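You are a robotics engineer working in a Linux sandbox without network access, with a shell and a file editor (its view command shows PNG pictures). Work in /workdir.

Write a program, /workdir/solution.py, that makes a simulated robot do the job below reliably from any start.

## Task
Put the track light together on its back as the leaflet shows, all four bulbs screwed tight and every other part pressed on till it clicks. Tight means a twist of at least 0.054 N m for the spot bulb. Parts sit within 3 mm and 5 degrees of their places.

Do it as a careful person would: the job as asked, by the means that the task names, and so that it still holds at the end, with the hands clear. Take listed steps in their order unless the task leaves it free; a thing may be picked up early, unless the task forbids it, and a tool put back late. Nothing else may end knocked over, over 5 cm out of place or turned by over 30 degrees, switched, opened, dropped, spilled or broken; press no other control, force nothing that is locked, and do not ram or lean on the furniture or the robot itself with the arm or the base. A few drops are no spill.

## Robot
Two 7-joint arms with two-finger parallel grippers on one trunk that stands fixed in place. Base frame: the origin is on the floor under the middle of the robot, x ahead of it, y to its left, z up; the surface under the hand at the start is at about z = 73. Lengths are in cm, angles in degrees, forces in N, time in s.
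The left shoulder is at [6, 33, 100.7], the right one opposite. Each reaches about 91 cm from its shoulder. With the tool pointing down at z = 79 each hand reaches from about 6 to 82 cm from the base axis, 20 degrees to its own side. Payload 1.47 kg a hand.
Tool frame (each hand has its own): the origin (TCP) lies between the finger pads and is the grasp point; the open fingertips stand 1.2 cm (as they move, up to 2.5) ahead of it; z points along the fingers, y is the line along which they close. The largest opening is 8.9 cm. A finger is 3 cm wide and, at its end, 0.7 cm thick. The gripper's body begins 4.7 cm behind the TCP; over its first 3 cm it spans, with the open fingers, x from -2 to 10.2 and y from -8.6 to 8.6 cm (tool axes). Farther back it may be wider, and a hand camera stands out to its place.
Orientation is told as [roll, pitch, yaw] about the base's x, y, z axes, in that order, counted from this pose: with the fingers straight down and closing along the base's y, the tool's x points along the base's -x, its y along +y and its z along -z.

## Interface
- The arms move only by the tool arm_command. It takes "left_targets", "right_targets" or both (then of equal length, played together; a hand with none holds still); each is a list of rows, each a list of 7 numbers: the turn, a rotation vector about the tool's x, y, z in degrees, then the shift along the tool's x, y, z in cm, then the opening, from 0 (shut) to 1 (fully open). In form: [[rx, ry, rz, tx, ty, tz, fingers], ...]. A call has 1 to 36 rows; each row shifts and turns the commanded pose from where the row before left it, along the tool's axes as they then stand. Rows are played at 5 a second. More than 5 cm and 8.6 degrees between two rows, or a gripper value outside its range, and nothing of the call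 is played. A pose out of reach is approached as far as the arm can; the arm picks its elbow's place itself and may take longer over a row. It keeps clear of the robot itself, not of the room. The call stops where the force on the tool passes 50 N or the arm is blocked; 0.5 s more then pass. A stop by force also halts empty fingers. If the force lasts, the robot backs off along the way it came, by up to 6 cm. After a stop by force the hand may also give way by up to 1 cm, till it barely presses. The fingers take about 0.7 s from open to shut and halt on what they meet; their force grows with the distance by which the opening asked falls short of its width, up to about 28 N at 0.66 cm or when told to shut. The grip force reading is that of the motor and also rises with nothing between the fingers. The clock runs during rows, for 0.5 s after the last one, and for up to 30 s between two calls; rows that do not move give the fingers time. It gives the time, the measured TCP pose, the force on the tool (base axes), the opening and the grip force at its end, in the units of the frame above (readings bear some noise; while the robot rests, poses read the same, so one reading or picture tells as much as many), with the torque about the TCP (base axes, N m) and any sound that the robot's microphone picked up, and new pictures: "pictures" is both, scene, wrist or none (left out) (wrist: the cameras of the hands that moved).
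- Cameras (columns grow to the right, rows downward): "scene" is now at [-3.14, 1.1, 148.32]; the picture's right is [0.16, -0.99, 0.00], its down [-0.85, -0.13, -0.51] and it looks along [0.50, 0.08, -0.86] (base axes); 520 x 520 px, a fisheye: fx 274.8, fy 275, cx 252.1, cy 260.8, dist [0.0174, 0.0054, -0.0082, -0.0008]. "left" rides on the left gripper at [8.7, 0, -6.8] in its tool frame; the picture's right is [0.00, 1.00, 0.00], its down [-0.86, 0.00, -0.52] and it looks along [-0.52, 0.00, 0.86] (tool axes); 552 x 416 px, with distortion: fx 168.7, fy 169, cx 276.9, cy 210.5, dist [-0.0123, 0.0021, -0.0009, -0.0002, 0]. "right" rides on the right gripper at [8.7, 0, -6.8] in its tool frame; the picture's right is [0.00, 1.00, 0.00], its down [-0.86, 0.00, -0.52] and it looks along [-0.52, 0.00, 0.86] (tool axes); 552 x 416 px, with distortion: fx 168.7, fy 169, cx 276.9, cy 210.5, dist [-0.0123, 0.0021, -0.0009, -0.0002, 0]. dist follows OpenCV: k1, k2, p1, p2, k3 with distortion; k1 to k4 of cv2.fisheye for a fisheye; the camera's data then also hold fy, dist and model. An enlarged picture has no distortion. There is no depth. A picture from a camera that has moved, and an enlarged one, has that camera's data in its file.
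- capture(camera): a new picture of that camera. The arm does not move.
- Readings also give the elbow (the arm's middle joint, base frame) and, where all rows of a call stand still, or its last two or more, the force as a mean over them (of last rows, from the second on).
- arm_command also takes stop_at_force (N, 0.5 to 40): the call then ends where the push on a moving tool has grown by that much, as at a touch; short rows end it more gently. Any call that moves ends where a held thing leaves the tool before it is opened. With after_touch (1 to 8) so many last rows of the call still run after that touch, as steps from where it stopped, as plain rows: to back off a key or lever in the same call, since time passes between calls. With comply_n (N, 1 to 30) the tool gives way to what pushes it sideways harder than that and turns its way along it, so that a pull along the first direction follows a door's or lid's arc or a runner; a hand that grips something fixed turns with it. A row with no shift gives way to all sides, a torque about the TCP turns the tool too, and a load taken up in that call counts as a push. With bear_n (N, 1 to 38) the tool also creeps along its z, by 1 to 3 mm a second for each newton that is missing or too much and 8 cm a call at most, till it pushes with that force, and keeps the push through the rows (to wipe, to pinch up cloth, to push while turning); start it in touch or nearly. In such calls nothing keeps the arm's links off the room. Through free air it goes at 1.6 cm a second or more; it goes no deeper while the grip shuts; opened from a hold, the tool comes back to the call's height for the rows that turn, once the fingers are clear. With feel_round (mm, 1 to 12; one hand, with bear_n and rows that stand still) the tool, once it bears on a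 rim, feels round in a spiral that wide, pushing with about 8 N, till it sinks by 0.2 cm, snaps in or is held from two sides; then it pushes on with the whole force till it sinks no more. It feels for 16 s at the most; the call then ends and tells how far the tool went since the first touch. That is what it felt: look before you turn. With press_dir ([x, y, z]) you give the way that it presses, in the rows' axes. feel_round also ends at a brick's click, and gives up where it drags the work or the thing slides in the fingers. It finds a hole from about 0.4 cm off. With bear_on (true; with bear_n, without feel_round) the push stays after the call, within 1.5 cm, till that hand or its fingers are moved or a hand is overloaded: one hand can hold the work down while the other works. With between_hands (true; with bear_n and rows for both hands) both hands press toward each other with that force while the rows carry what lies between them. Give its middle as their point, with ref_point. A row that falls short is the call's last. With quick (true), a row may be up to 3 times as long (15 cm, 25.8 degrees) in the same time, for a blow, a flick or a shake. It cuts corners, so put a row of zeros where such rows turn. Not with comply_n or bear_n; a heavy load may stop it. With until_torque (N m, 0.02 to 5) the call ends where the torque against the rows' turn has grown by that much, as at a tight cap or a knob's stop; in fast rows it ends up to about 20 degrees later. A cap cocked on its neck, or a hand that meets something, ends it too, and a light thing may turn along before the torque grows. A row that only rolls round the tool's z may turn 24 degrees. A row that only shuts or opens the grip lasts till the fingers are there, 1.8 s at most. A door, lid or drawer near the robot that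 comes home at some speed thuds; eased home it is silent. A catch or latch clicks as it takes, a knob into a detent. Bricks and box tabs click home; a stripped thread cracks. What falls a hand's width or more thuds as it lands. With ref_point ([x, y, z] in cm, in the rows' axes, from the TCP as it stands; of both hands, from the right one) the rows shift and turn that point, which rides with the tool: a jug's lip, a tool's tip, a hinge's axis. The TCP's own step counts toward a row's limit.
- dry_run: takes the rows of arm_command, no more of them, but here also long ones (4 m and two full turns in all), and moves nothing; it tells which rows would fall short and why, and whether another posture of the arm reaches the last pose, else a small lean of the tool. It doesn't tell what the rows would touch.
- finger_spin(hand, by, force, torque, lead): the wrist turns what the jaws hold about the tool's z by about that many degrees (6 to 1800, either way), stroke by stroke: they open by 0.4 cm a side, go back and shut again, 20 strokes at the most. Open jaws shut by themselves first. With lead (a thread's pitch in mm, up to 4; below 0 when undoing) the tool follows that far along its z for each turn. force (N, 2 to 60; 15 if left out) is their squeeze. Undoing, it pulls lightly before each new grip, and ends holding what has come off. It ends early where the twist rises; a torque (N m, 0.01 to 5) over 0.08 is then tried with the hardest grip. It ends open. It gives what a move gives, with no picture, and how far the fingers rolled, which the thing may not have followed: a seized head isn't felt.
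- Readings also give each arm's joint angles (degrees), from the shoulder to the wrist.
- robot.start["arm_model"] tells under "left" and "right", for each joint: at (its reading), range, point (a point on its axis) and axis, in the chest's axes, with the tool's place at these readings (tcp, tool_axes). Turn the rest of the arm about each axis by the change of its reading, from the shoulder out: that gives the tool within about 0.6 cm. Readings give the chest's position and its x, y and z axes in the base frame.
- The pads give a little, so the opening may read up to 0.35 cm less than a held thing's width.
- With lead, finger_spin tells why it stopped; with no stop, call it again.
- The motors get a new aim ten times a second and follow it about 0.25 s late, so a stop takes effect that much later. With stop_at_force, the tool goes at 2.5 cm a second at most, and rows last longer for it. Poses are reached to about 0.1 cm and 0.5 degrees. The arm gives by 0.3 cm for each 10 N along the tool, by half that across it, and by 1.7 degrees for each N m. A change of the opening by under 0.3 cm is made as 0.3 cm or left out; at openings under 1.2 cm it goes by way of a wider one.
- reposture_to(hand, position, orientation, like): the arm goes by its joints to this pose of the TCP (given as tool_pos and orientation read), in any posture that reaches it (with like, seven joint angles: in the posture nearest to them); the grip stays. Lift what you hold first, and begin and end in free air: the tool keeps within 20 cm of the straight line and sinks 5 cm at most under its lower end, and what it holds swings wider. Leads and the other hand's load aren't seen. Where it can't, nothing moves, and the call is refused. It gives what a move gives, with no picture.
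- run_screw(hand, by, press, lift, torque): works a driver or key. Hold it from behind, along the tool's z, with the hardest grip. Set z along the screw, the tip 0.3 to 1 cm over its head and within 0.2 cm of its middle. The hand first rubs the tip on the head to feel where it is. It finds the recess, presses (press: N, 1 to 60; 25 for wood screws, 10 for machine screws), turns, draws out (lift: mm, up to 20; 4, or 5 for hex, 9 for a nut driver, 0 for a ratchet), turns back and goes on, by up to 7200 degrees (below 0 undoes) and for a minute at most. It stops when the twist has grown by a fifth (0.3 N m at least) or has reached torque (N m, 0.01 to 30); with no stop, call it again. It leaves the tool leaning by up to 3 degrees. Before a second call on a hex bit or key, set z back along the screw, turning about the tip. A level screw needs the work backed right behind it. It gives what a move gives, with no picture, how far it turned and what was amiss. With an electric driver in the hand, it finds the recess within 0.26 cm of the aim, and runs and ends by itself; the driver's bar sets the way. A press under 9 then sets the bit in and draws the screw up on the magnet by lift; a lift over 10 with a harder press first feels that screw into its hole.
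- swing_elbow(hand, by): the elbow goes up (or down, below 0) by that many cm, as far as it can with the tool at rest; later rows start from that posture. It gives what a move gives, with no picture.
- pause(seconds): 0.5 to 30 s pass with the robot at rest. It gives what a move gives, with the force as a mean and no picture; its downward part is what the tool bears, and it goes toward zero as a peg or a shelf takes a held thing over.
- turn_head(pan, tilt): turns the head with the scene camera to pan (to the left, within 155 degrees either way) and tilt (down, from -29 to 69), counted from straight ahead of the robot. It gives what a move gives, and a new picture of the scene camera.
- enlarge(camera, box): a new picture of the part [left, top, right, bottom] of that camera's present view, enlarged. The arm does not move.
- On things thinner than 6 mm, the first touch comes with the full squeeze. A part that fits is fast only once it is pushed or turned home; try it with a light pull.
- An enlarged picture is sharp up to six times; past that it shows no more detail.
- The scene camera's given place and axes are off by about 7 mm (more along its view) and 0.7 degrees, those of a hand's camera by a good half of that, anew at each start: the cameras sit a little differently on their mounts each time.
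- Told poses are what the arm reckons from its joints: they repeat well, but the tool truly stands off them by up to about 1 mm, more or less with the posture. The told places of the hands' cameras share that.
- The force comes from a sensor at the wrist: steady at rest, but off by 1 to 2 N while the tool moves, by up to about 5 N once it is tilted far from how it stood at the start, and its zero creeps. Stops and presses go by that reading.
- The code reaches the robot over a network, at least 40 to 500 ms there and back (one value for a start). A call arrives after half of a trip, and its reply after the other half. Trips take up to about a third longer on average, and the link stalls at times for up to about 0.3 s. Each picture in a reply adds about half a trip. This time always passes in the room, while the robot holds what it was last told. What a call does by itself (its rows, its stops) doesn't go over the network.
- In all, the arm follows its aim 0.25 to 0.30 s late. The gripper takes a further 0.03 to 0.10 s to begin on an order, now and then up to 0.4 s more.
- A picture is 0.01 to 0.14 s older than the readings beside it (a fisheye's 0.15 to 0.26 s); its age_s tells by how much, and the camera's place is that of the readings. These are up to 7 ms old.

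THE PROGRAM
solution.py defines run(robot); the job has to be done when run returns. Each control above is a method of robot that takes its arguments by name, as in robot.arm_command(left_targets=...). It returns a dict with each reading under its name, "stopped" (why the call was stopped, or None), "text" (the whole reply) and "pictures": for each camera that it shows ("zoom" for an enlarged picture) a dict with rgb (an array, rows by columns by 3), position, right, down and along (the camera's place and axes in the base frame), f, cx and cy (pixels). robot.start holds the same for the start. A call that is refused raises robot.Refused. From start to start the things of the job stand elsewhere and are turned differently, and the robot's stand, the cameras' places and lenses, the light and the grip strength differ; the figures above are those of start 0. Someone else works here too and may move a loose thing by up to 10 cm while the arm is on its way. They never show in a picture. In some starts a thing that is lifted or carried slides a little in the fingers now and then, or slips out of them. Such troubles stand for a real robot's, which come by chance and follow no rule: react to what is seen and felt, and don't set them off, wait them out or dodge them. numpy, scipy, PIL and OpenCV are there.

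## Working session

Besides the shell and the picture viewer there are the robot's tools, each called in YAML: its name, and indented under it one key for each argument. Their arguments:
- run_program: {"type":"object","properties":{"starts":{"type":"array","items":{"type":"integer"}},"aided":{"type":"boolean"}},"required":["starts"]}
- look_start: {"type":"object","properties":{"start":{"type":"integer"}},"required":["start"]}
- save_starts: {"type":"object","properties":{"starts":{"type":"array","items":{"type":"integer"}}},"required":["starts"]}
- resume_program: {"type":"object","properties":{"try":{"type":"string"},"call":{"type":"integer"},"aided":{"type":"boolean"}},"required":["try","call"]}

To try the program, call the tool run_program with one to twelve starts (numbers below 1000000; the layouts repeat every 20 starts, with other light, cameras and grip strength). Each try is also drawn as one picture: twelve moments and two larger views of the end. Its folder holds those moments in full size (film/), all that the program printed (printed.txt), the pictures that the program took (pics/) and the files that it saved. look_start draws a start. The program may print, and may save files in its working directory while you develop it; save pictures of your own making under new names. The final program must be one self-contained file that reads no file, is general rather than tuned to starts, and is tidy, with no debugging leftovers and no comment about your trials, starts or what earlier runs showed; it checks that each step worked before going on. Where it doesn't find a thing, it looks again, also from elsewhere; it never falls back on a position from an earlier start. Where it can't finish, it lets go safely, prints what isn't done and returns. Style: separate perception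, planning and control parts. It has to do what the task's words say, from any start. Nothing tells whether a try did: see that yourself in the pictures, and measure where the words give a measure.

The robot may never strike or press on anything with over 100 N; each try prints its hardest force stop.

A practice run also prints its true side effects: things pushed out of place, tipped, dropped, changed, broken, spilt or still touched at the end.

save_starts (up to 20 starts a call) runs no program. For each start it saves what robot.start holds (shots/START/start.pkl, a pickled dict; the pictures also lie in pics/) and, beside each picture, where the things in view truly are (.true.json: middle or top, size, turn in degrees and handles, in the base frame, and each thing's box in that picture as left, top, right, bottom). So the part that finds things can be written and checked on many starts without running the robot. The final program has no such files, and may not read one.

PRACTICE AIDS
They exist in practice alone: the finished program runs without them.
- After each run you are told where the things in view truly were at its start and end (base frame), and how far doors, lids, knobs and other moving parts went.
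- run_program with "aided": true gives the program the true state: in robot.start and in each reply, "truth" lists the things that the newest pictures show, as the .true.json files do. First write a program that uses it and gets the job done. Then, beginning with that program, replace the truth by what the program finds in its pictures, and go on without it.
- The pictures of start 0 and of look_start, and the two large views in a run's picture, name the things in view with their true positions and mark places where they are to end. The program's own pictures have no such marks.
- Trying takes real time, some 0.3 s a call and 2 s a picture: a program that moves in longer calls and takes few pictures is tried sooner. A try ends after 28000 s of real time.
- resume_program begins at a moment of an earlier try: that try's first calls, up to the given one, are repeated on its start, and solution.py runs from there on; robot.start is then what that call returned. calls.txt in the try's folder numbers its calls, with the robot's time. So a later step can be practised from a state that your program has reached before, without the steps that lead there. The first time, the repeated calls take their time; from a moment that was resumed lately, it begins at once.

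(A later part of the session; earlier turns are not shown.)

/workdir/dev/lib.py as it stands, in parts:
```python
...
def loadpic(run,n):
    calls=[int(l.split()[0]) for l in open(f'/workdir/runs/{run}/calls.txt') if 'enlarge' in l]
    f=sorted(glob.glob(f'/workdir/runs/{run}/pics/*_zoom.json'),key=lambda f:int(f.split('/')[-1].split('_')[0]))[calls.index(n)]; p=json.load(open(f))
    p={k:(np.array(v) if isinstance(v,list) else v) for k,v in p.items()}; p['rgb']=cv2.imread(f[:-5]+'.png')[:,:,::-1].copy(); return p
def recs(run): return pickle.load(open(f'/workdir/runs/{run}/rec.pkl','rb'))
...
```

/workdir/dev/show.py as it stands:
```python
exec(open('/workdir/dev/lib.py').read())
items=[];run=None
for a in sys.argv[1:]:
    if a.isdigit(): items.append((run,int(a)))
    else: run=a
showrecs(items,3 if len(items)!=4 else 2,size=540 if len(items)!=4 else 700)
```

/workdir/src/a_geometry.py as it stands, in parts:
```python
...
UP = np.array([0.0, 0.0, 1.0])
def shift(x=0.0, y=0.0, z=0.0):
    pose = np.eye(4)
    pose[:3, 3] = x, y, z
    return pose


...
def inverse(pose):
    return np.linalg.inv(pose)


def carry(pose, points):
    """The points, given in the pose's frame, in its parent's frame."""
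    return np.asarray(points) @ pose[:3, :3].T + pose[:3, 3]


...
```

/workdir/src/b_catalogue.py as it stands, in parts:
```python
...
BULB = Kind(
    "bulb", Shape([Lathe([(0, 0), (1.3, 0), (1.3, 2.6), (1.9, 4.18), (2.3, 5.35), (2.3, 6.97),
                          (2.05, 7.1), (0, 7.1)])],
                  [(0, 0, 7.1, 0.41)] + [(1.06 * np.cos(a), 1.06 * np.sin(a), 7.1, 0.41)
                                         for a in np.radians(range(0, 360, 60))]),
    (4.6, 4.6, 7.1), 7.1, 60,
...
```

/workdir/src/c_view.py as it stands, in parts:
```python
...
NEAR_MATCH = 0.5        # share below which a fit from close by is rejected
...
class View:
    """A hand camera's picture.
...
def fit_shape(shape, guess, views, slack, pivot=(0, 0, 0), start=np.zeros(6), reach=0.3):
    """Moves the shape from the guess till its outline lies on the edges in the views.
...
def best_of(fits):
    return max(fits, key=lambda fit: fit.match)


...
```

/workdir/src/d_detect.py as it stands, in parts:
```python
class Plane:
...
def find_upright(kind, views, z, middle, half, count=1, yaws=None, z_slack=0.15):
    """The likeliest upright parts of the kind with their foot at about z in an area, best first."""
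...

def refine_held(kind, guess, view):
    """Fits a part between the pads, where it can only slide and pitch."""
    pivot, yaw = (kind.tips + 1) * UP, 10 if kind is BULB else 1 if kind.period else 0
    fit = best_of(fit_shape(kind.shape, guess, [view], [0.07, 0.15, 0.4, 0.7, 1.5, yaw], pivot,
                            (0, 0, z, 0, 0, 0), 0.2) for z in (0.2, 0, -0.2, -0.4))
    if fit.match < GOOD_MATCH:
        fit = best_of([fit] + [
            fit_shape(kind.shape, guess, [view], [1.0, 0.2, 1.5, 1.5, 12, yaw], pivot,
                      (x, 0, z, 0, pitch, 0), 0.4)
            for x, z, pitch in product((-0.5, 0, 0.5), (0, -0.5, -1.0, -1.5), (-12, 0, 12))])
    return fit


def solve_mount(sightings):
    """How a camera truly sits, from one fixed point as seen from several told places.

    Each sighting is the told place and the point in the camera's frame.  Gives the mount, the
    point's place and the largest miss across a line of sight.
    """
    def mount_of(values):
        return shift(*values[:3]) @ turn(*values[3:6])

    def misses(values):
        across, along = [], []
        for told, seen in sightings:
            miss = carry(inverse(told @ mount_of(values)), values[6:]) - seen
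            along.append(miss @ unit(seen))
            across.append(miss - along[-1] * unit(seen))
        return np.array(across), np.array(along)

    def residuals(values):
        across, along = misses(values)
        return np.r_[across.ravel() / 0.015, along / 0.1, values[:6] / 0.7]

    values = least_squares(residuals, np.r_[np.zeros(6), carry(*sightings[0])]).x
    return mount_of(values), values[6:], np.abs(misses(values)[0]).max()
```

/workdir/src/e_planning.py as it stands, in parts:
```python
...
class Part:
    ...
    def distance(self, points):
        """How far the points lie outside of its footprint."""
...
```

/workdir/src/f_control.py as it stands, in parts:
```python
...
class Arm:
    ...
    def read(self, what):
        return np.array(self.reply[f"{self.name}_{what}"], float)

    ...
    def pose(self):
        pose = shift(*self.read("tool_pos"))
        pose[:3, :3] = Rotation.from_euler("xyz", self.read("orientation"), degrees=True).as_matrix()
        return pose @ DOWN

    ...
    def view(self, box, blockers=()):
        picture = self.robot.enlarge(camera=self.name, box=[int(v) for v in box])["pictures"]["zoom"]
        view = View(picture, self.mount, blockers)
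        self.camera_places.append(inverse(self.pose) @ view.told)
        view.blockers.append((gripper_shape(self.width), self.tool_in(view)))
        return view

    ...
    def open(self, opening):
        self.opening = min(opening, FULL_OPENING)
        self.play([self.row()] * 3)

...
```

```bash
cd /workdir && for s in 20 21 22 23 24 25 27 28 29 30 31; do grep -v '   \. ' runs/019_start$s/log.txt | grep -B2 -A1 ' above' | awk -v s=$s '/above/{c++; a[c]=$0; next} /=====/{h=$0;c=0} /between/{if(c>1){print s,h; for(i=1;i<=c;i++)print a[i]}; c=0}'; done | cut -c1-120; grep -v '   \. ' runs/019_start25/log.txt | awk '$1>975 && $1<1085' | grep -e base -e PRINT | cut -c1-140;  grep -v '   \. ' runs/019_start25/log.txt | grep -A1 spun | grep inspect| cut -c1-120; grep -h 'base bulb' runs/019_start*/log.txt | grep -o 'm=[0-9.]*' | sort | head -8 | tr '\n' ' '; python3 dev/show.py 019_start25 416 427 019_start31 112 019_start26 6
```

```text
23  134.1 #65 ===== end stop <70.66 -35.74 74.74 y90.2 t0.0,0.0> -28.70 -1
 143.8 #69 above <69.42 -31.95 74.83 y10.1 t-0.0,-0.0> m=0.68
 151.5 #72 above <69.04 -32.54 74.73 y99.9 t-0.0,-0.0> m=0.91
23  225.2 #111 ===== cover <63.34 -36.60 74.67 y90.4 t-0.0,-0.0> 0.00 -1
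 234.8 #115 above <63.17 -38.37 74.68 y84.1 t0.0,-0.0> m=0.63
 240.8 #118 above <63.15 -38.68 74.68 y84.1 t0.0,-0.0> m=0.82
27  472.8 #245 ===== holder <45.51 -13.55 74.62 y0.0 t0.0,0.0> -22.50 -1
 481.4 #249 above <49.69 -15.44 74.77 y0.0 t-0.0,0.0> m=0.90
 486.0 #252 above <49.67 -15.46 74.75 y0.0 t-0.0,0.0> m=0.85
 995.1 #416 base bulb <66.05 13.67 84.93 y29.7 t-0.1,0.1> m=0.43 change [-0.01 0.02 0.01]
 995.1 #416 PRINT shade: the bulb isn't seen where it should be
1030.0 #430 base bulb <66.04 13.66 84.93 y25.3 t-0.1,0.1> m=0.46 change [-0.02 0.02 0.01]
1030.0 #430 PRINT shade: the bulb isn't seen where it should be
1064.5 #444 base bulb <66.03 13.65 84.92 y29.5 t-0.1,0.1> m=0.63 change [-0.03 0.01 0.01]
 644.0 #315 inspect <66.12 -20.83 84.94 y32.9 t0.1,-0.1> m=0.85 off [0.02 -0.04 0.00]
 731.3 #335 inspect <66.09 -10.27 84.91 y31.9 t-0.1,0.1> m=0.84 off [0.00 0.03 -0.04]
 825.1 #356 inspect <66.09 24.18 84.87 y26.3 t-0.1,0.2> m=0.81 off [0.05 -0.01 -0.01]
 921.0 #376 inspect <66.06 13.64 84.91 y29.6 t-0.1,0.1> m=0.83 off [0.04 -0.01 0.03]
m=0.43 m=0.46 m=0.63 m=0.75 m=0.78 m=0.78 m=0.80 m=0.84 Traceback (most recent call last):
  File "/workdir/dev/show.py", line 6, in <module>
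    showrecs(items,3 if len(items)!=4 else 2,size=540 if len(items)!=4 else 700)
    ~~~~~~~~^^^^^^^^^^^^^^^^^^^^^^^^^^^^^^^^^^^^^^^^^^^^^^^^^^^^^^^^^^^^^^^^^^^^
  File "<string>", line 39, in showrecs
ValueError: max() iterable argument is empty
```

View /tmp/m.png

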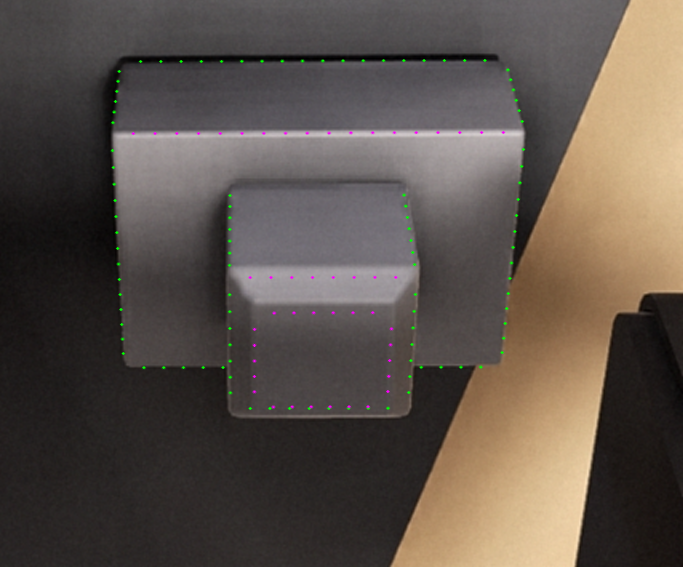

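```bash
cd /workdir && python3 dev/show.py 019_start25 416 444 019_start31 112 019_start26 8 019_start23 69 019_start28 133
```

```text
(no output)
```

View /tmp/m.png

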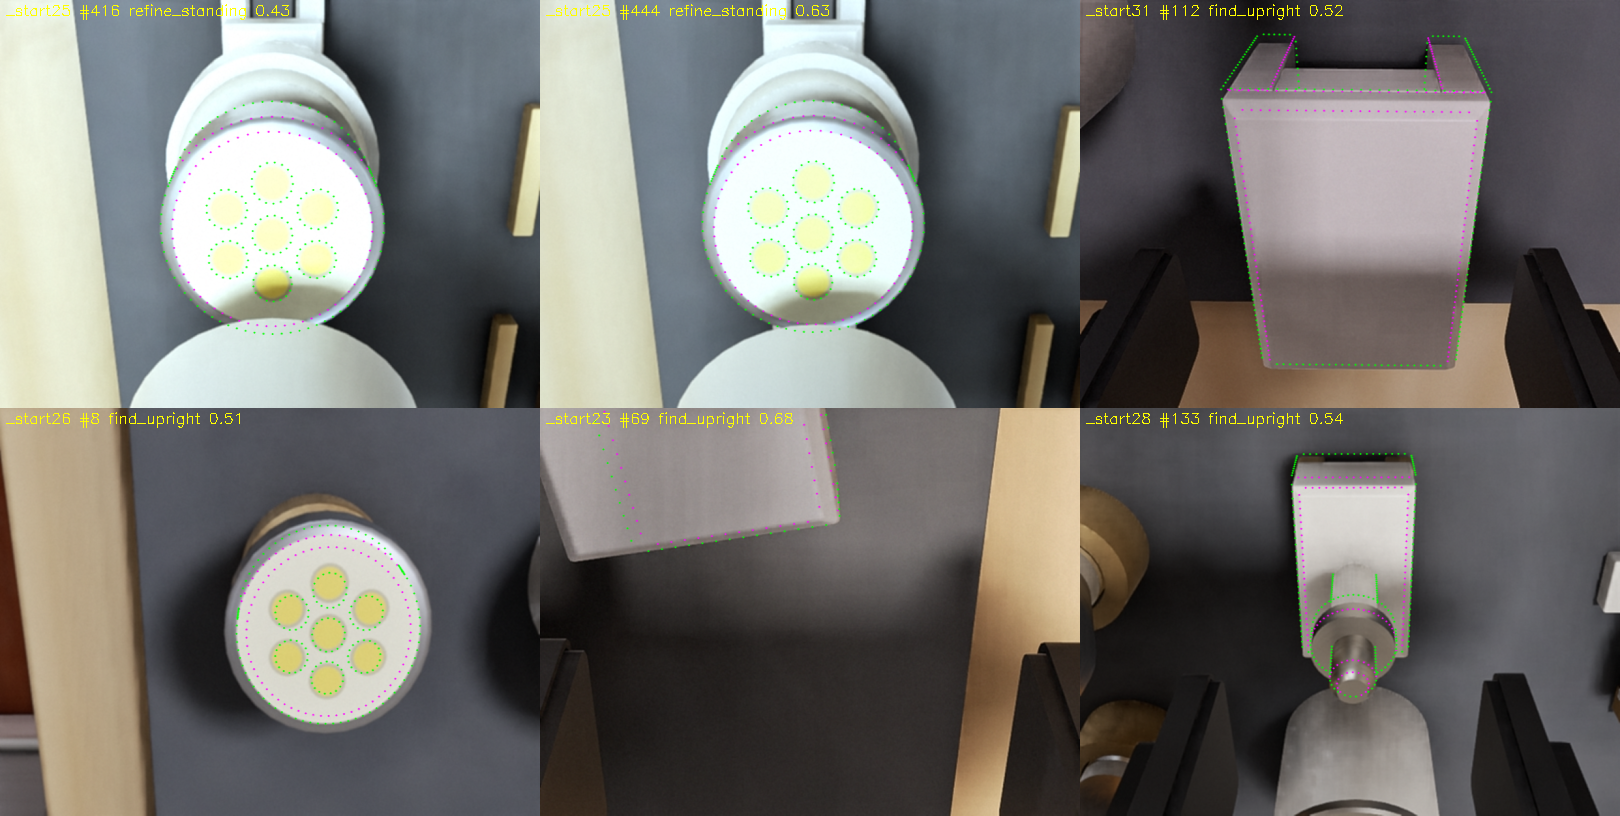

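```bash
cd /workdir
python3 - <<'E'
p='/workdir/src/d_detect.py'; s=open(p).read()
s=s.replace('''def refine_held(''','''def refine_in_depth(kind, guess, view):
    """Fits a part whose direction from the camera is known better than its distance."""
    ray = carry(guess, kind.face * UP) - view.pose[:3, 3]
    return best_of(fit_shape(kind.shape, shift(*share * ray) @ guess, [view], [1, 1, 1, 0, 0, 5],
                             kind.face * UP) for share in np.linspace(-0.16, 0.16, 9))


def refine_held(''')
s=s.replace('''    return mount_of(values), values[6:], np.abs(misses(values)[0]).max()''','''    across, along = misses(values)
    return mount_of(values), values[6:], max(np.abs(across).max(), np.abs(along).max() / 6)''')
s=s.replace("point's place and the largest miss across a line of sight.","point's place and the largest miss, of which only a sixth counts along a line of sight.")
open(p,'w').write(s)
E
cat > /tmp/t5.py <<'E'
exec(open('/workdir/dev/lib.py').read())
def V(run,n,m):
    return View(loadpic(run,n),m)
for s in sys.argv[1:]:
    run=f'019_start{s}'
    for side,(a,b) in ((-1,(4,6)),(1,(26,28))):
        views=[V(run,n,np.eye(4)) for n in (a,b)]; t=time.time()
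        c=[(find_upright(BULB,[v],z,(50,26*side),(14,14),z_slack=1.5)[0],v) for v,z in product(views,(72.5,75,77.5))]
        bulb=best_of(refine_in_depth(BULB,f.pose,v) for f,v in c)
        # the recorded close views look at the bulb that the run chose
        r=[r for r in recs(run) if r['views'][0][0]==b+2][0]; face=np.array(r['args'][1]); mount=np.eye(4); S=[]; ms=[]
        for n in range(b+2,b+18,2):
            v=V(run,n,mount)
            f=find_upright(BULB,[v],face[2]-BULB.face,face,(2.5,2.5),z_slack=1.0)[0]; f=refine_in_depth(BULB,f.pose,v)
            new=S+[(v.told,carry(inverse(v.pose)@f.pose,BULB.face*UP))]; m_,f_,miss=solve_mount(new); ms.append('%.2f/%.2f'%(f.match,miss))
            if f.match>NEAR_MATCH and miss<0.07: S,mount,face=new,m_,f_
        print(s,side,'%.2f z%.1f'%(bulb.match,bulb.pose[2,3]),len(S),face,mount[:3,3],' '.join(ms),'%.0fs'%(time.time()-t),flush=True)
E
(python3 /tmp/t5.py 20 21 22 23 24 25 > /tmp/o1 &  python3 /tmp/t5.py 26 27 28 29 30 31 > /tmp/o2; wait); cat /tmp/o1 /tmp/o2
```

```text
20 -1 0.72 z74.7 8 [ 45.497 -22.802  81.912] [0.018 0.301 0.019] 0.93/0.00 0.95/0.00 0.83/0.00 0.86/0.01 0.84/0.01 0.87/0.01 0.95/0.01 0.78/0.02 9s
20 1 0.54 z74.1 8 [45.51  35.244 81.889] [ 0.147 -0.231 -0.548] 0.93/0.00 0.93/0.00 0.81/0.00 0.83/0.01 0.79/0.02 0.85/0.02 0.94/0.02 0.78/0.02 10s
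21 -1 0.62 z74.5 8 [ 45.628 -22.778  81.883] [-0.029  0.168  0.174] 0.56/0.00 0.94/0.00 0.79/0.00 0.87/0.01 0.82/0.01 0.88/0.01 0.89/0.01 0.77/0.01 9s
21 1 0.54 z74.9 8 [45.542 26.199 81.953] [ 0.317 -0.186 -0.106] 0.91/0.00 0.92/0.00 0.80/0.01 0.81/0.01 0.81/0.01 0.84/0.01 0.92/0.02 0.77/0.01 6s
22 -1 0.59 z74.7 8 [ 45.579 -22.775  81.889] [-0.069 -0.466  0.303] 0.91/0.00 0.93/0.00 0.81/0.00 0.84/0.01 0.78/0.02 0.83/0.01 0.93/0.03 0.75/0.03 4s
22 1 0.54 z73.5 8 [45.534 35.156 81.93 ] [ 0.025  0.244 -0.868] 0.91/0.00 0.93/0.00 0.79/0.01 0.82/0.01 0.79/0.02 0.84/0.02 0.92/0.02 0.78/0.03 9s
23 -1 0.61 z74.4 8 [ 45.42  -22.826  81.896] [-0.088  0.21  -0.054] 0.92/0.00 0.93/0.00 0.83/0.01 0.87/0.01 0.81/0.01 0.86/0.01 0.94/0.01 0.79/0.01 9s
23 1 0.68 z74.6 8 [45.499 26.268 81.948] [ 0.083  0.044 -0.112] 0.92/0.00 0.94/0.00 0.83/0.01 0.86/0.01 0.82/0.01 0.88/0.01 0.93/0.01 0.81/0.02 9s
24 -1 0.66 z75.0 8 [ 45.579 -22.765  81.89 ] [-0.034  0.049  0.197] 0.93/0.00 0.94/0.00 0.83/0.00 0.86/0.01 0.82/0.01 0.86/0.01 0.94/0.02 0.77/0.03 7s
24 1 0.59 z75.0 8 [45.511 26.171 81.903] [-0.016 -0.006  0.142] 0.93/0.00 0.94/0.00 0.82/0.01 0.84/0.01 0.82/0.01 0.87/0.01 0.94/0.01 0.80/0.02 7s
25 -1 0.75 z75.6 8 [ 45.504 -22.832  81.954] [-0.028 -0.053  0.757] 0.89/0.00 0.94/0.00 0.84/0.01 0.86/0.01 0.83/0.02 0.86/0.02 0.93/0.02 0.79/0.02 7s
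25 1 0.49 z72.7 8 [45.456 26.157 81.889] [ 0.015  0.367 -0.805] 0.91/0.00 0.92/0.00 0.61/0.01 0.82/0.01 0.79/0.01 0.84/0.01 0.90/0.01 0.77/0.01 9s
26 -1 0.52 z74.9 7 [ 45.429 -31.856  81.816] [-0.042  0.042  0.144] 0.91/0.00 0.91/0.01 0.74/0.01 0.44/0.01 0.84/0.02 0.91/0.02 0.91/0.04 0.74/0.05 10s
26 1 0.58 z74.6 8 [45.394 26.276 81.899] [ 0.107  0.002 -0.203] 0.92/0.00 0.94/0.00 0.81/0.01 0.83/0.01 0.80/0.01 0.87/0.01 0.92/0.03 0.77/0.02 10s
27 -1 0.62 z74.5 8 [ 45.59  -22.799  81.923] [ 0.362  0.021 -0.344] 0.92/0.00 0.94/0.01 0.80/0.01 0.87/0.02 0.84/0.02 0.86/0.02 0.94/0.03 0.78/0.03 8s
27 1 0.59 z74.9 8 [45.468 35.166 81.869] [-0.035 -0.247  0.055] 0.93/0.00 0.94/0.00 0.80/0.01 0.84/0.01 0.80/0.02 0.86/0.02 0.94/0.02 0.79/0.02 7s
28 -1 0.60 z75.0 8 [ 45.552 -22.78   81.887] [ 0.07  -0.129  0.177] 0.91/0.00 0.93/0.00 0.81/0.00 0.82/0.00 0.80/0.00 0.85/0.01 0.93/0.02 0.77/0.02 9s
28 1 0.59 z74.7 8 [45.514 26.156 81.861] [0.083 0.391 0.008] 0.92/0.00 0.93/0.00 0.81/0.00 0.83/0.01 0.81/0.02 0.87/0.02 0.92/0.02 0.80/0.02 9s
29 -1 0.71 z75.5 8 [ 45.488 -22.95   81.871] [ 0.363 -0.344  0.687] 0.93/0.00 0.94/0.00 0.83/0.02 0.87/0.02 0.84/0.03 0.86/0.03 0.95/0.03 0.80/0.03 9s
29 1 0.61 z75.7 8 [45.452 26.183 81.893] [-0.531 -0.011  0.979] 0.92/0.00 0.93/0.00 0.82/0.01 0.84/0.01 0.78/0.01 0.85/0.01 0.92/0.01 0.80/0.01 8s
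30 -1 0.68 z75.1 8 [ 45.39  -22.874  81.917] [ 0.428 -0.063  0.171] 0.92/0.00 0.94/0.00 0.84/0.01 0.85/0.01 0.82/0.03 0.86/0.04 0.93/0.04 0.77/0.04 7s
30 1 0.67 z74.7 8 [45.452 26.227 81.879] [ 0.115 -0.175 -0.087] 0.94/0.00 0.95/0.00 0.81/0.00 0.85/0.01 0.82/0.01 0.87/0.01 0.95/0.01 0.81/0.01 7s
31 -1 0.67 z75.1 8 [ 45.405 -22.826  81.873] [ 0.587 -0.017  0.347] 0.92/0.00 0.93/0.00 0.81/0.01 0.86/0.01 0.84/0.01 0.84/0.01 0.93/0.01 0.76/0.02 7s
31 1 0.60 z74.4 8 [45.473 26.203 81.903] [0.347 0.558 0.011] 0.92/0.00 0.93/0.00 0.82/0.01 0.83/0.02 0.82/0.02 0.87/0.01 0.92/0.02 0.79/0.02 9s
```

```bash
cd /workdir && ls && wc -l src/*.py dev/*.py && cat dev/build.sh
```

```text
dev
pics
runs
shots
solution.py
src
start0
   209 src/a_geometry.py
    84 src/b_catalogue.py
   159 src/c_view.py
   129 src/d_detect.py
   174 src/e_planning.py
   177 src/f_control.py
   369 src/g_job.py
    51 dev/base.py
    39 dev/cal0.py
    22 dev/cal15.py
    50 dev/debug.py
     6 dev/dim2.py
    48 dev/dims.py
    14 dev/dimt.py
    53 dev/exp.py
    15 dev/kin.py
    42 dev/lib.py
    22 dev/meas.py
    19 dev/mont.py
     6 dev/show.py
  1343 dev/solution_019.py
    26 dev/stats.py
    11 dev/t_det.py
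    15 dev/t_hand.py
  3083 total
#!/bin/bash
# dev build: sources + debug layer (+ optional extra file)
cd /workdir; cat src/[a-z]_*.py dev/debug.py $1 > solution.py; python3 -c "import ast;ast.parse(open('solution.py').read())"
```

```bash
cd /workdir && cat src/a_geometry.py src/b_catalogue.py
```

```text
"""Assembles the track light: end stops, connector, cover, adapters, holders, bulbs and shades.

The file has five parts: geometry, the catalogue of parts, perception, planning and control, and
the job that ties them together.  Lengths are in cm, angles in degrees, forces in N.  A pose is a
4 x 4 matrix in the robot's base frame unless its name says otherwise.
"""
from dataclasses import dataclass, field
from itertools import product

import cv2
import numpy as np
from scipy.optimize import least_squares
from scipy.spatial.transform import Rotation

# ==================================================================================================
# Geometry
# ==================================================================================================

UP = np.array([0.0, 0.0, 1.0])


def shift(x=0.0, y=0.0, z=0.0):
    pose = np.eye(4)
    pose[:3, 3] = x, y, z
    return pose


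def turn(x=0.0, y=0.0, z=0.0):
    """The rotation by this rotation vector."""
    pose = np.eye(4)
    pose[:3, :3] = Rotation.from_rotvec([x, y, z], degrees=True).as_matrix()
    return pose


def upright(x, y, z, yaw=0.0):
    return shift(x, y, z) @ turn(z=yaw)


def inverse(pose):
    return np.linalg.inv(pose)


def carry(pose, points):
    """The points, given in the pose's frame, in its parent's frame."""
    return np.asarray(points) @ pose[:3, :3].T + pose[:3, 3]


def rotation_vector(pose):
    return Rotation.from_matrix(pose[:3, :3]).as_rotvec(degrees=True)


def yaw_of(pose):
    return np.degrees(np.arctan2(-pose[0, 1], pose[1, 1]))


def tilt_of(pose):
    return np.degrees(np.arccos(np.clip(pose[2, 2], -1, 1)))


def wrap(angle, period=360.0):
    return (angle + period / 2) % period - period / 2


def unit(vectors):
    return vectors / np.maximum(np.linalg.norm(vectors, axis=-1, keepdims=True), 1e-9)


def gap(a, b):
    """The level distance between two poses."""
    return float(np.linalg.norm(a[:2, 3] - b[:2, 3]))


def edge_samples(points, tangents, normal_a, normal_b):
    """Rows of 12 numbers: a point of an edge, its tangent and the normals of its two faces."""
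    return np.hstack([np.broadcast_to(v, points.shape)
                      for v in (points, tangents, normal_a, normal_b)])


class Block:
    """A box that reaches from z0 to z1, bevelled round its end at z1."""

    def __init__(self, length, width, z0, z1, bevel=0.0, x=0.0, y=0.0, spacing=0.2):
        self.middle = np.array([x, y, (z0 + z1) / 2])
        self.half = np.abs([length, width, z1 - z0]) / 2
        up = np.sign(z1 - z0) * UP
        sides = np.array([[1, 0, 0], [0, 1, 0], [-1, 0, 0], [0, -1, 0]])
        self.faces = np.vstack([UP, -UP, sides, sides + up])
        self.extents = np.abs(self.faces) @ self.half - bevel * (np.arange(10) >= 6)
        rows = []

        def add(start, end, normal_a, normal_b):
            count = int(np.linalg.norm(end - start) / spacing) + 3
            rows.append(edge_samples(self.middle + np.linspace(start, end, count)[1:-1],
                                     unit(end - start), normal_a, normal_b))

        foot, shoulder = -self.half[2] * up, (self.half[2] - bevel) * up
        for out in sides:
            along = np.cross(UP, out)
            left, right = (out - along) * self.half, (out + along) * self.half
            slope = unit(out + up) if bevel else up
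            add(left + foot, right + foot, -up, out)
            add(right + foot, right + shoulder, out, along)
            add(left + shoulder, right + shoulder, out, slope)
            if bevel:
                add(left - foot - bevel * (out - along), right - foot - bevel * (out + along),
                    slope, up)
        self.edges = np.vstack(rows)

    def stops(self, points, rays):
        """Which of the rays from the points run into the solid."""
        room = self.extents - 0.01 - (points - self.middle) @ self.faces.T
        rate = rays @ self.faces.T
        crossing = room / np.where(np.abs(rate) < 1e-9, 1e-9, rate)
        enter = np.where(rate < -1e-9, crossing, 0).max(axis=1)
        return np.maximum(enter, 0) < np.where(rate >= -1e-9, crossing, np.inf).min(axis=1)

    def flanks(self, eye):
        return np.zeros((0, 6))


class Lathe:
    """A round body; its (radius, z) profile runs from the bottom outward, up and inward again."""
    GRAIN = 0.01

    def __init__(self, profile, spacing=0.2):
        self.profile = np.array(profile, float)
        self.spacing = spacing
        steps = np.roll(self.profile, -1, axis=0) - self.profile
        self.normals = unit(np.c_[steps[:, 1], -steps[:, 0]])
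        rows = []
        for (radius, z), before, after in zip(self.profile, np.roll(self.normals, 1, axis=0),
                                              self.normals):
            if radius > 0 and before[0] * after[1] - before[1] * after[0] > 0.2:
                out, tangent = self.ring(radius, spacing)
                rows.append(edge_samples(radius * out + z * UP, tangent,
                                         before[0] * out + before[1] * UP,
                                         after[0] * out + after[1] * UP))
        self.edges = np.vstack(rows)
        cells = np.round(self.profile / self.GRAIN).astype(np.int32) + 2
        section = np.zeros(cells.max(axis=0)[::-1] + 3, np.uint8)
        cv2.fillPoly(section, [cells], 1)
        section[:, :2] = section[:, 2:3]
        self.section = cv2.erode(section, np.ones((3, 3), np.uint8)).astype(bool)

    @staticmethod
    def ring(radius, spacing):
        """The outward and the tangent directions at even steps round a circle."""
        angles = np.linspace(0, 2 * np.pi, max(12, int(2 * np.pi * radius / spacing)), False)
        out = np.c_[np.cos(angles), np.sin(angles), 0 * angles]
        return out, np.cross(UP, out)

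    def stops(self, points, rays):
        """Which of the rays from the points run into the solid."""
        radius, height = self.profile.max(axis=0)
        nearest = ((height / 2 * UP - points) * rays).sum(axis=1, keepdims=True)
        size = np.hypot(radius, height / 2)
        steps = np.linspace(np.maximum(nearest - size, 0.08), np.maximum(nearest + size, 0.1), 32)
        x, y, z = np.moveaxis(points + steps * rays, -1, 0)
        rows, columns = self.section.shape
        row = np.clip(z / self.GRAIN + 2.5, 0, rows - 1).astype(int)
        column = np.clip(np.hypot(x, y) / self.GRAIN + 2.5, 0, columns - 1).astype(int)
        return self.section[row, column].any(axis=0)

    def flanks(self, eye):
        """Points and tangents of the lines along which the sides turn away from the eye."""
        rows = [np.zeros((0, 6))]
        distance, bearing = np.hypot(eye[0], eye[1]), np.arctan2(eye[1], eye[0])
        for a, b, normal in zip(self.profile, self.profile[1:], self.normals):
            length = np.linalg.norm(b - a)
            if normal[0] < 0.3 or length < 0.5:
                continue
            cosine = (a[0] - normal[1] / normal[0] * (eye[2] - a[1])) / max(distance, 1e-6)
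            if abs(cosine) < 0.95:
                line = np.linspace(a, b, int(length / self.spacing) + 2)[1:-1]
                for angle in bearing + np.array([-1, 1]) * np.arccos(cosine):
                    lift = np.array([[np.cos(angle), np.sin(angle), 0], UP])
                    rows.append(np.c_[line @ lift, np.tile(unit(b - a) @ lift, (len(line), 1))])
        return np.vstack(rows)


class Shape:
    """Solids and flat round marks (x, y, z, radius), with the origin under their middle."""
    CREASE_WEIGHT = 0.2

    def __init__(self, solids, marks=()):
        self.solids = solids
        rows = [solid.edges for solid in solids]
        for x, y, z, radius in marks:
            out, tangent = Lathe.ring(radius, 0.15)
            rows.append(edge_samples(radius * out + [x, y, z], tangent, UP, 0 * UP))
        self.edges = np.vstack(rows)

    def hides(self, points, eye):
        """Which of the points the shape hides from the eye."""
        rays = unit(eye - points)
        return np.any([solid.stops(points, rays) for solid in self.solids], axis=0)

    def outline(self, eye, wanted):
        """Points, tangents and weights of the edges seen from the eye; creases count for less."""
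        sight = unit(eye - self.edges[:, :3])
        front_a = (self.edges[:, 6:9] * sight).sum(axis=1) > 0.02
        front_b = (self.edges[:, 9:] * sight).sum(axis=1) > 0.02
        weights = np.where(front_a & front_b, self.CREASE_WEIGHT, 1.0)
        flanks = np.vstack([solid.flanks(eye) for solid in self.solids])
        rows = np.vstack([np.c_[self.edges[:, :6], weights][front_a | front_b],
                          np.c_[flanks, np.ones(len(flanks))]])
        rows = rows[wanted(rows[:, :3])]
        rows = rows[~self.hides(rows[:, :3], eye)]
        return rows[:, :3], rows[:, 3:6], rows[:, 6]


# ==================================================================================================
# Catalogue: the parts' shapes, and where on the track they belong
# ==================================================================================================

@dataclass(frozen=True, eq=False)
class Kind:
    """A sort of part.  Its frame lies under its middle as it stands, with x along the track."""
    name: str
    shape: Shape
    size: tuple                 # length, width and height
    face: float                 # height of the face by which it is known from above
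    period: float               # turn after which it looks the same; 0 if any does
    tips: float = 0.0           # height of the fingertips when it is held
    places: tuple = ()          # its places along the track
    rise: float = 0.0           # height of its foot over the track's, once home
    entry: float = 0.0          # how far above home it meets the part that takes it
    catch: float = 0.92         # it is in once it is less than this above home
    push: float = 25.0          # force with which it is put on while held
    press_span: float = 1.4     # opening with which the fingertips press on its face

    @property
    def round(self):
        return self.period < 180

    @property
    def radius(self):
        return self.size[1] / 2 if self.round else np.hypot(*self.size[:2]) / 2


def track_shape():
    solids = [Block(60.9, 1.8, 0.8, 1.4), Block(11.4, 11.4, 0, 0.8, 0.15, spacing=0.3)]
    for side in (-1, 1):
        solids += [Block(61, 0.95, 0.8, 2.8, 0.15, y=side * 1.275, spacing=0.3),
                   Block(2, 6, 0, 0.8, 0.15, x=side * 25.85)]
        solids += [Block(end - start, 1.6, 1.4, 2.8, 0.15, x=side * (start + end) / 2, spacing=0.15)
                   for start, end in ((1.5, 10), (14, 20.5), (24.5, 27.9), (29.5, 30.5))]
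    return Shape(solids)


LAMP_PLACES = (-22.5, 22.5, -12.0, 12.0)

TRACK = Kind("track", track_shape(), (61, 3.5, 2.8), 2.8, 180)
STOP = Kind(
    "end stop", Shape([Block(2.6, 3.5, 1.4, 2.8, 0.2), Block(1.54, 1.54, 1.5, 0, 0.2)]),
    (2.6, 3.5, 2.8), 2.8, 180,
    tips=1.55, places=(-28.7, 28.7), rise=1.4, entry=1.4)
CONNECTOR = Kind(
    "power connector", Shape([Block(4.4, 3.2, 1.4, 2.7, 0.2), Block(2.94, 1.54, 1.5, 0, 0.2)],
                             [(x, 0, 2.75, 0.3) for x in (-1.2, 0, 1.2)]),
    (4.4, 3.2, 2.75), 2.72, 180,
    tips=1.5, places=(0.0,), rise=1.4, entry=1.4)
COVER = Kind(
    "cover", Shape([Block(8.5, 5.6, 3.8, 4.2, 0.3)]
                   + [Block(8.5, 1.0, 0, 3.85, y=y) for y in (-2.3, 2.3)]),
    (8.5, 5.6, 4.2), 4.0, 180,
    tips=2.2, places=(0.0,), rise=0.8, entry=3.3)
ADAPTER = Kind(
    "adapter", Shape([Block(5.6, 3.2, 1.4, 3.4, 0.2), Block(3.94, 1.54, 1.5, 0, 0.2),
                      Lathe([(0, 3.3), (0.6, 3.3), (0.6, 6), (1, 6), (1, 6.6), (0.5, 6.6),
                             (0.5, 7.8), (0.34, 8), (0, 8)], spacing=0.12)]),
    (5.6, 3.2, 8.0), 3.3, 180,
    tips=1.7, places=LAMP_PLACES, rise=1.4, entry=1.4, press_span=2.3)
HOLDER = Kind(
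    "holder", Shape([Lathe([(0, 0), (2, 0), (2.8, 1.17), (2.8, 3.8), (2.3, 3.8), (2.3, 4.8),
                            (1.54, 4.8), (1.34, 4.6), (1.34, 2.4), (0, 2.4)])]),
    (5.6, 5.6, 4.8), 4.8, 0,
    tips=1.8, places=LAMP_PLACES, rise=8.0, entry=1.4, press_span=3.0)
BULB = Kind(
    "bulb", Shape([Lathe([(0, 0), (1.3, 0), (1.3, 2.6), (1.9, 4.18), (2.3, 5.35), (2.3, 6.97),
                          (2.05, 7.1), (0, 7.1)])],
                  [(0, 0, 7.1, 0.41)] + [(1.06 * np.cos(a), 1.06 * np.sin(a), 7.1, 0.41)
                                         for a in np.radians(range(0, 360, 60))]),
    (4.6, 4.6, 7.1), 7.1, 60,
    tips=5.2, places=LAMP_PLACES, rise=10.15, entry=2.65, catch=1.0, push=4)
SHADE = Kind(
    "shade", Shape([Lathe([(2.5, 0), (2.9, 0), (2.9, 5.7), (2.8, 5.8), (2.5, 5.8)])]),
    (5.8, 5.8, 5.8), 5.8, 0,
    tips=3.2, places=LAMP_PLACES, rise=11.8, entry=5.45, push=8, press_span=4.6)

LEAFLET_ORDER = (STOP, CONNECTOR, COVER, ADAPTER, HOLDER, BULB, SHADE)
GOES_ON = {STOP: TRACK, CONNECTOR: TRACK, COVER: CONNECTOR, ADAPTER: TRACK,
           HOLDER: ADAPTER, BULB: HOLDER, SHADE: BULB}
```

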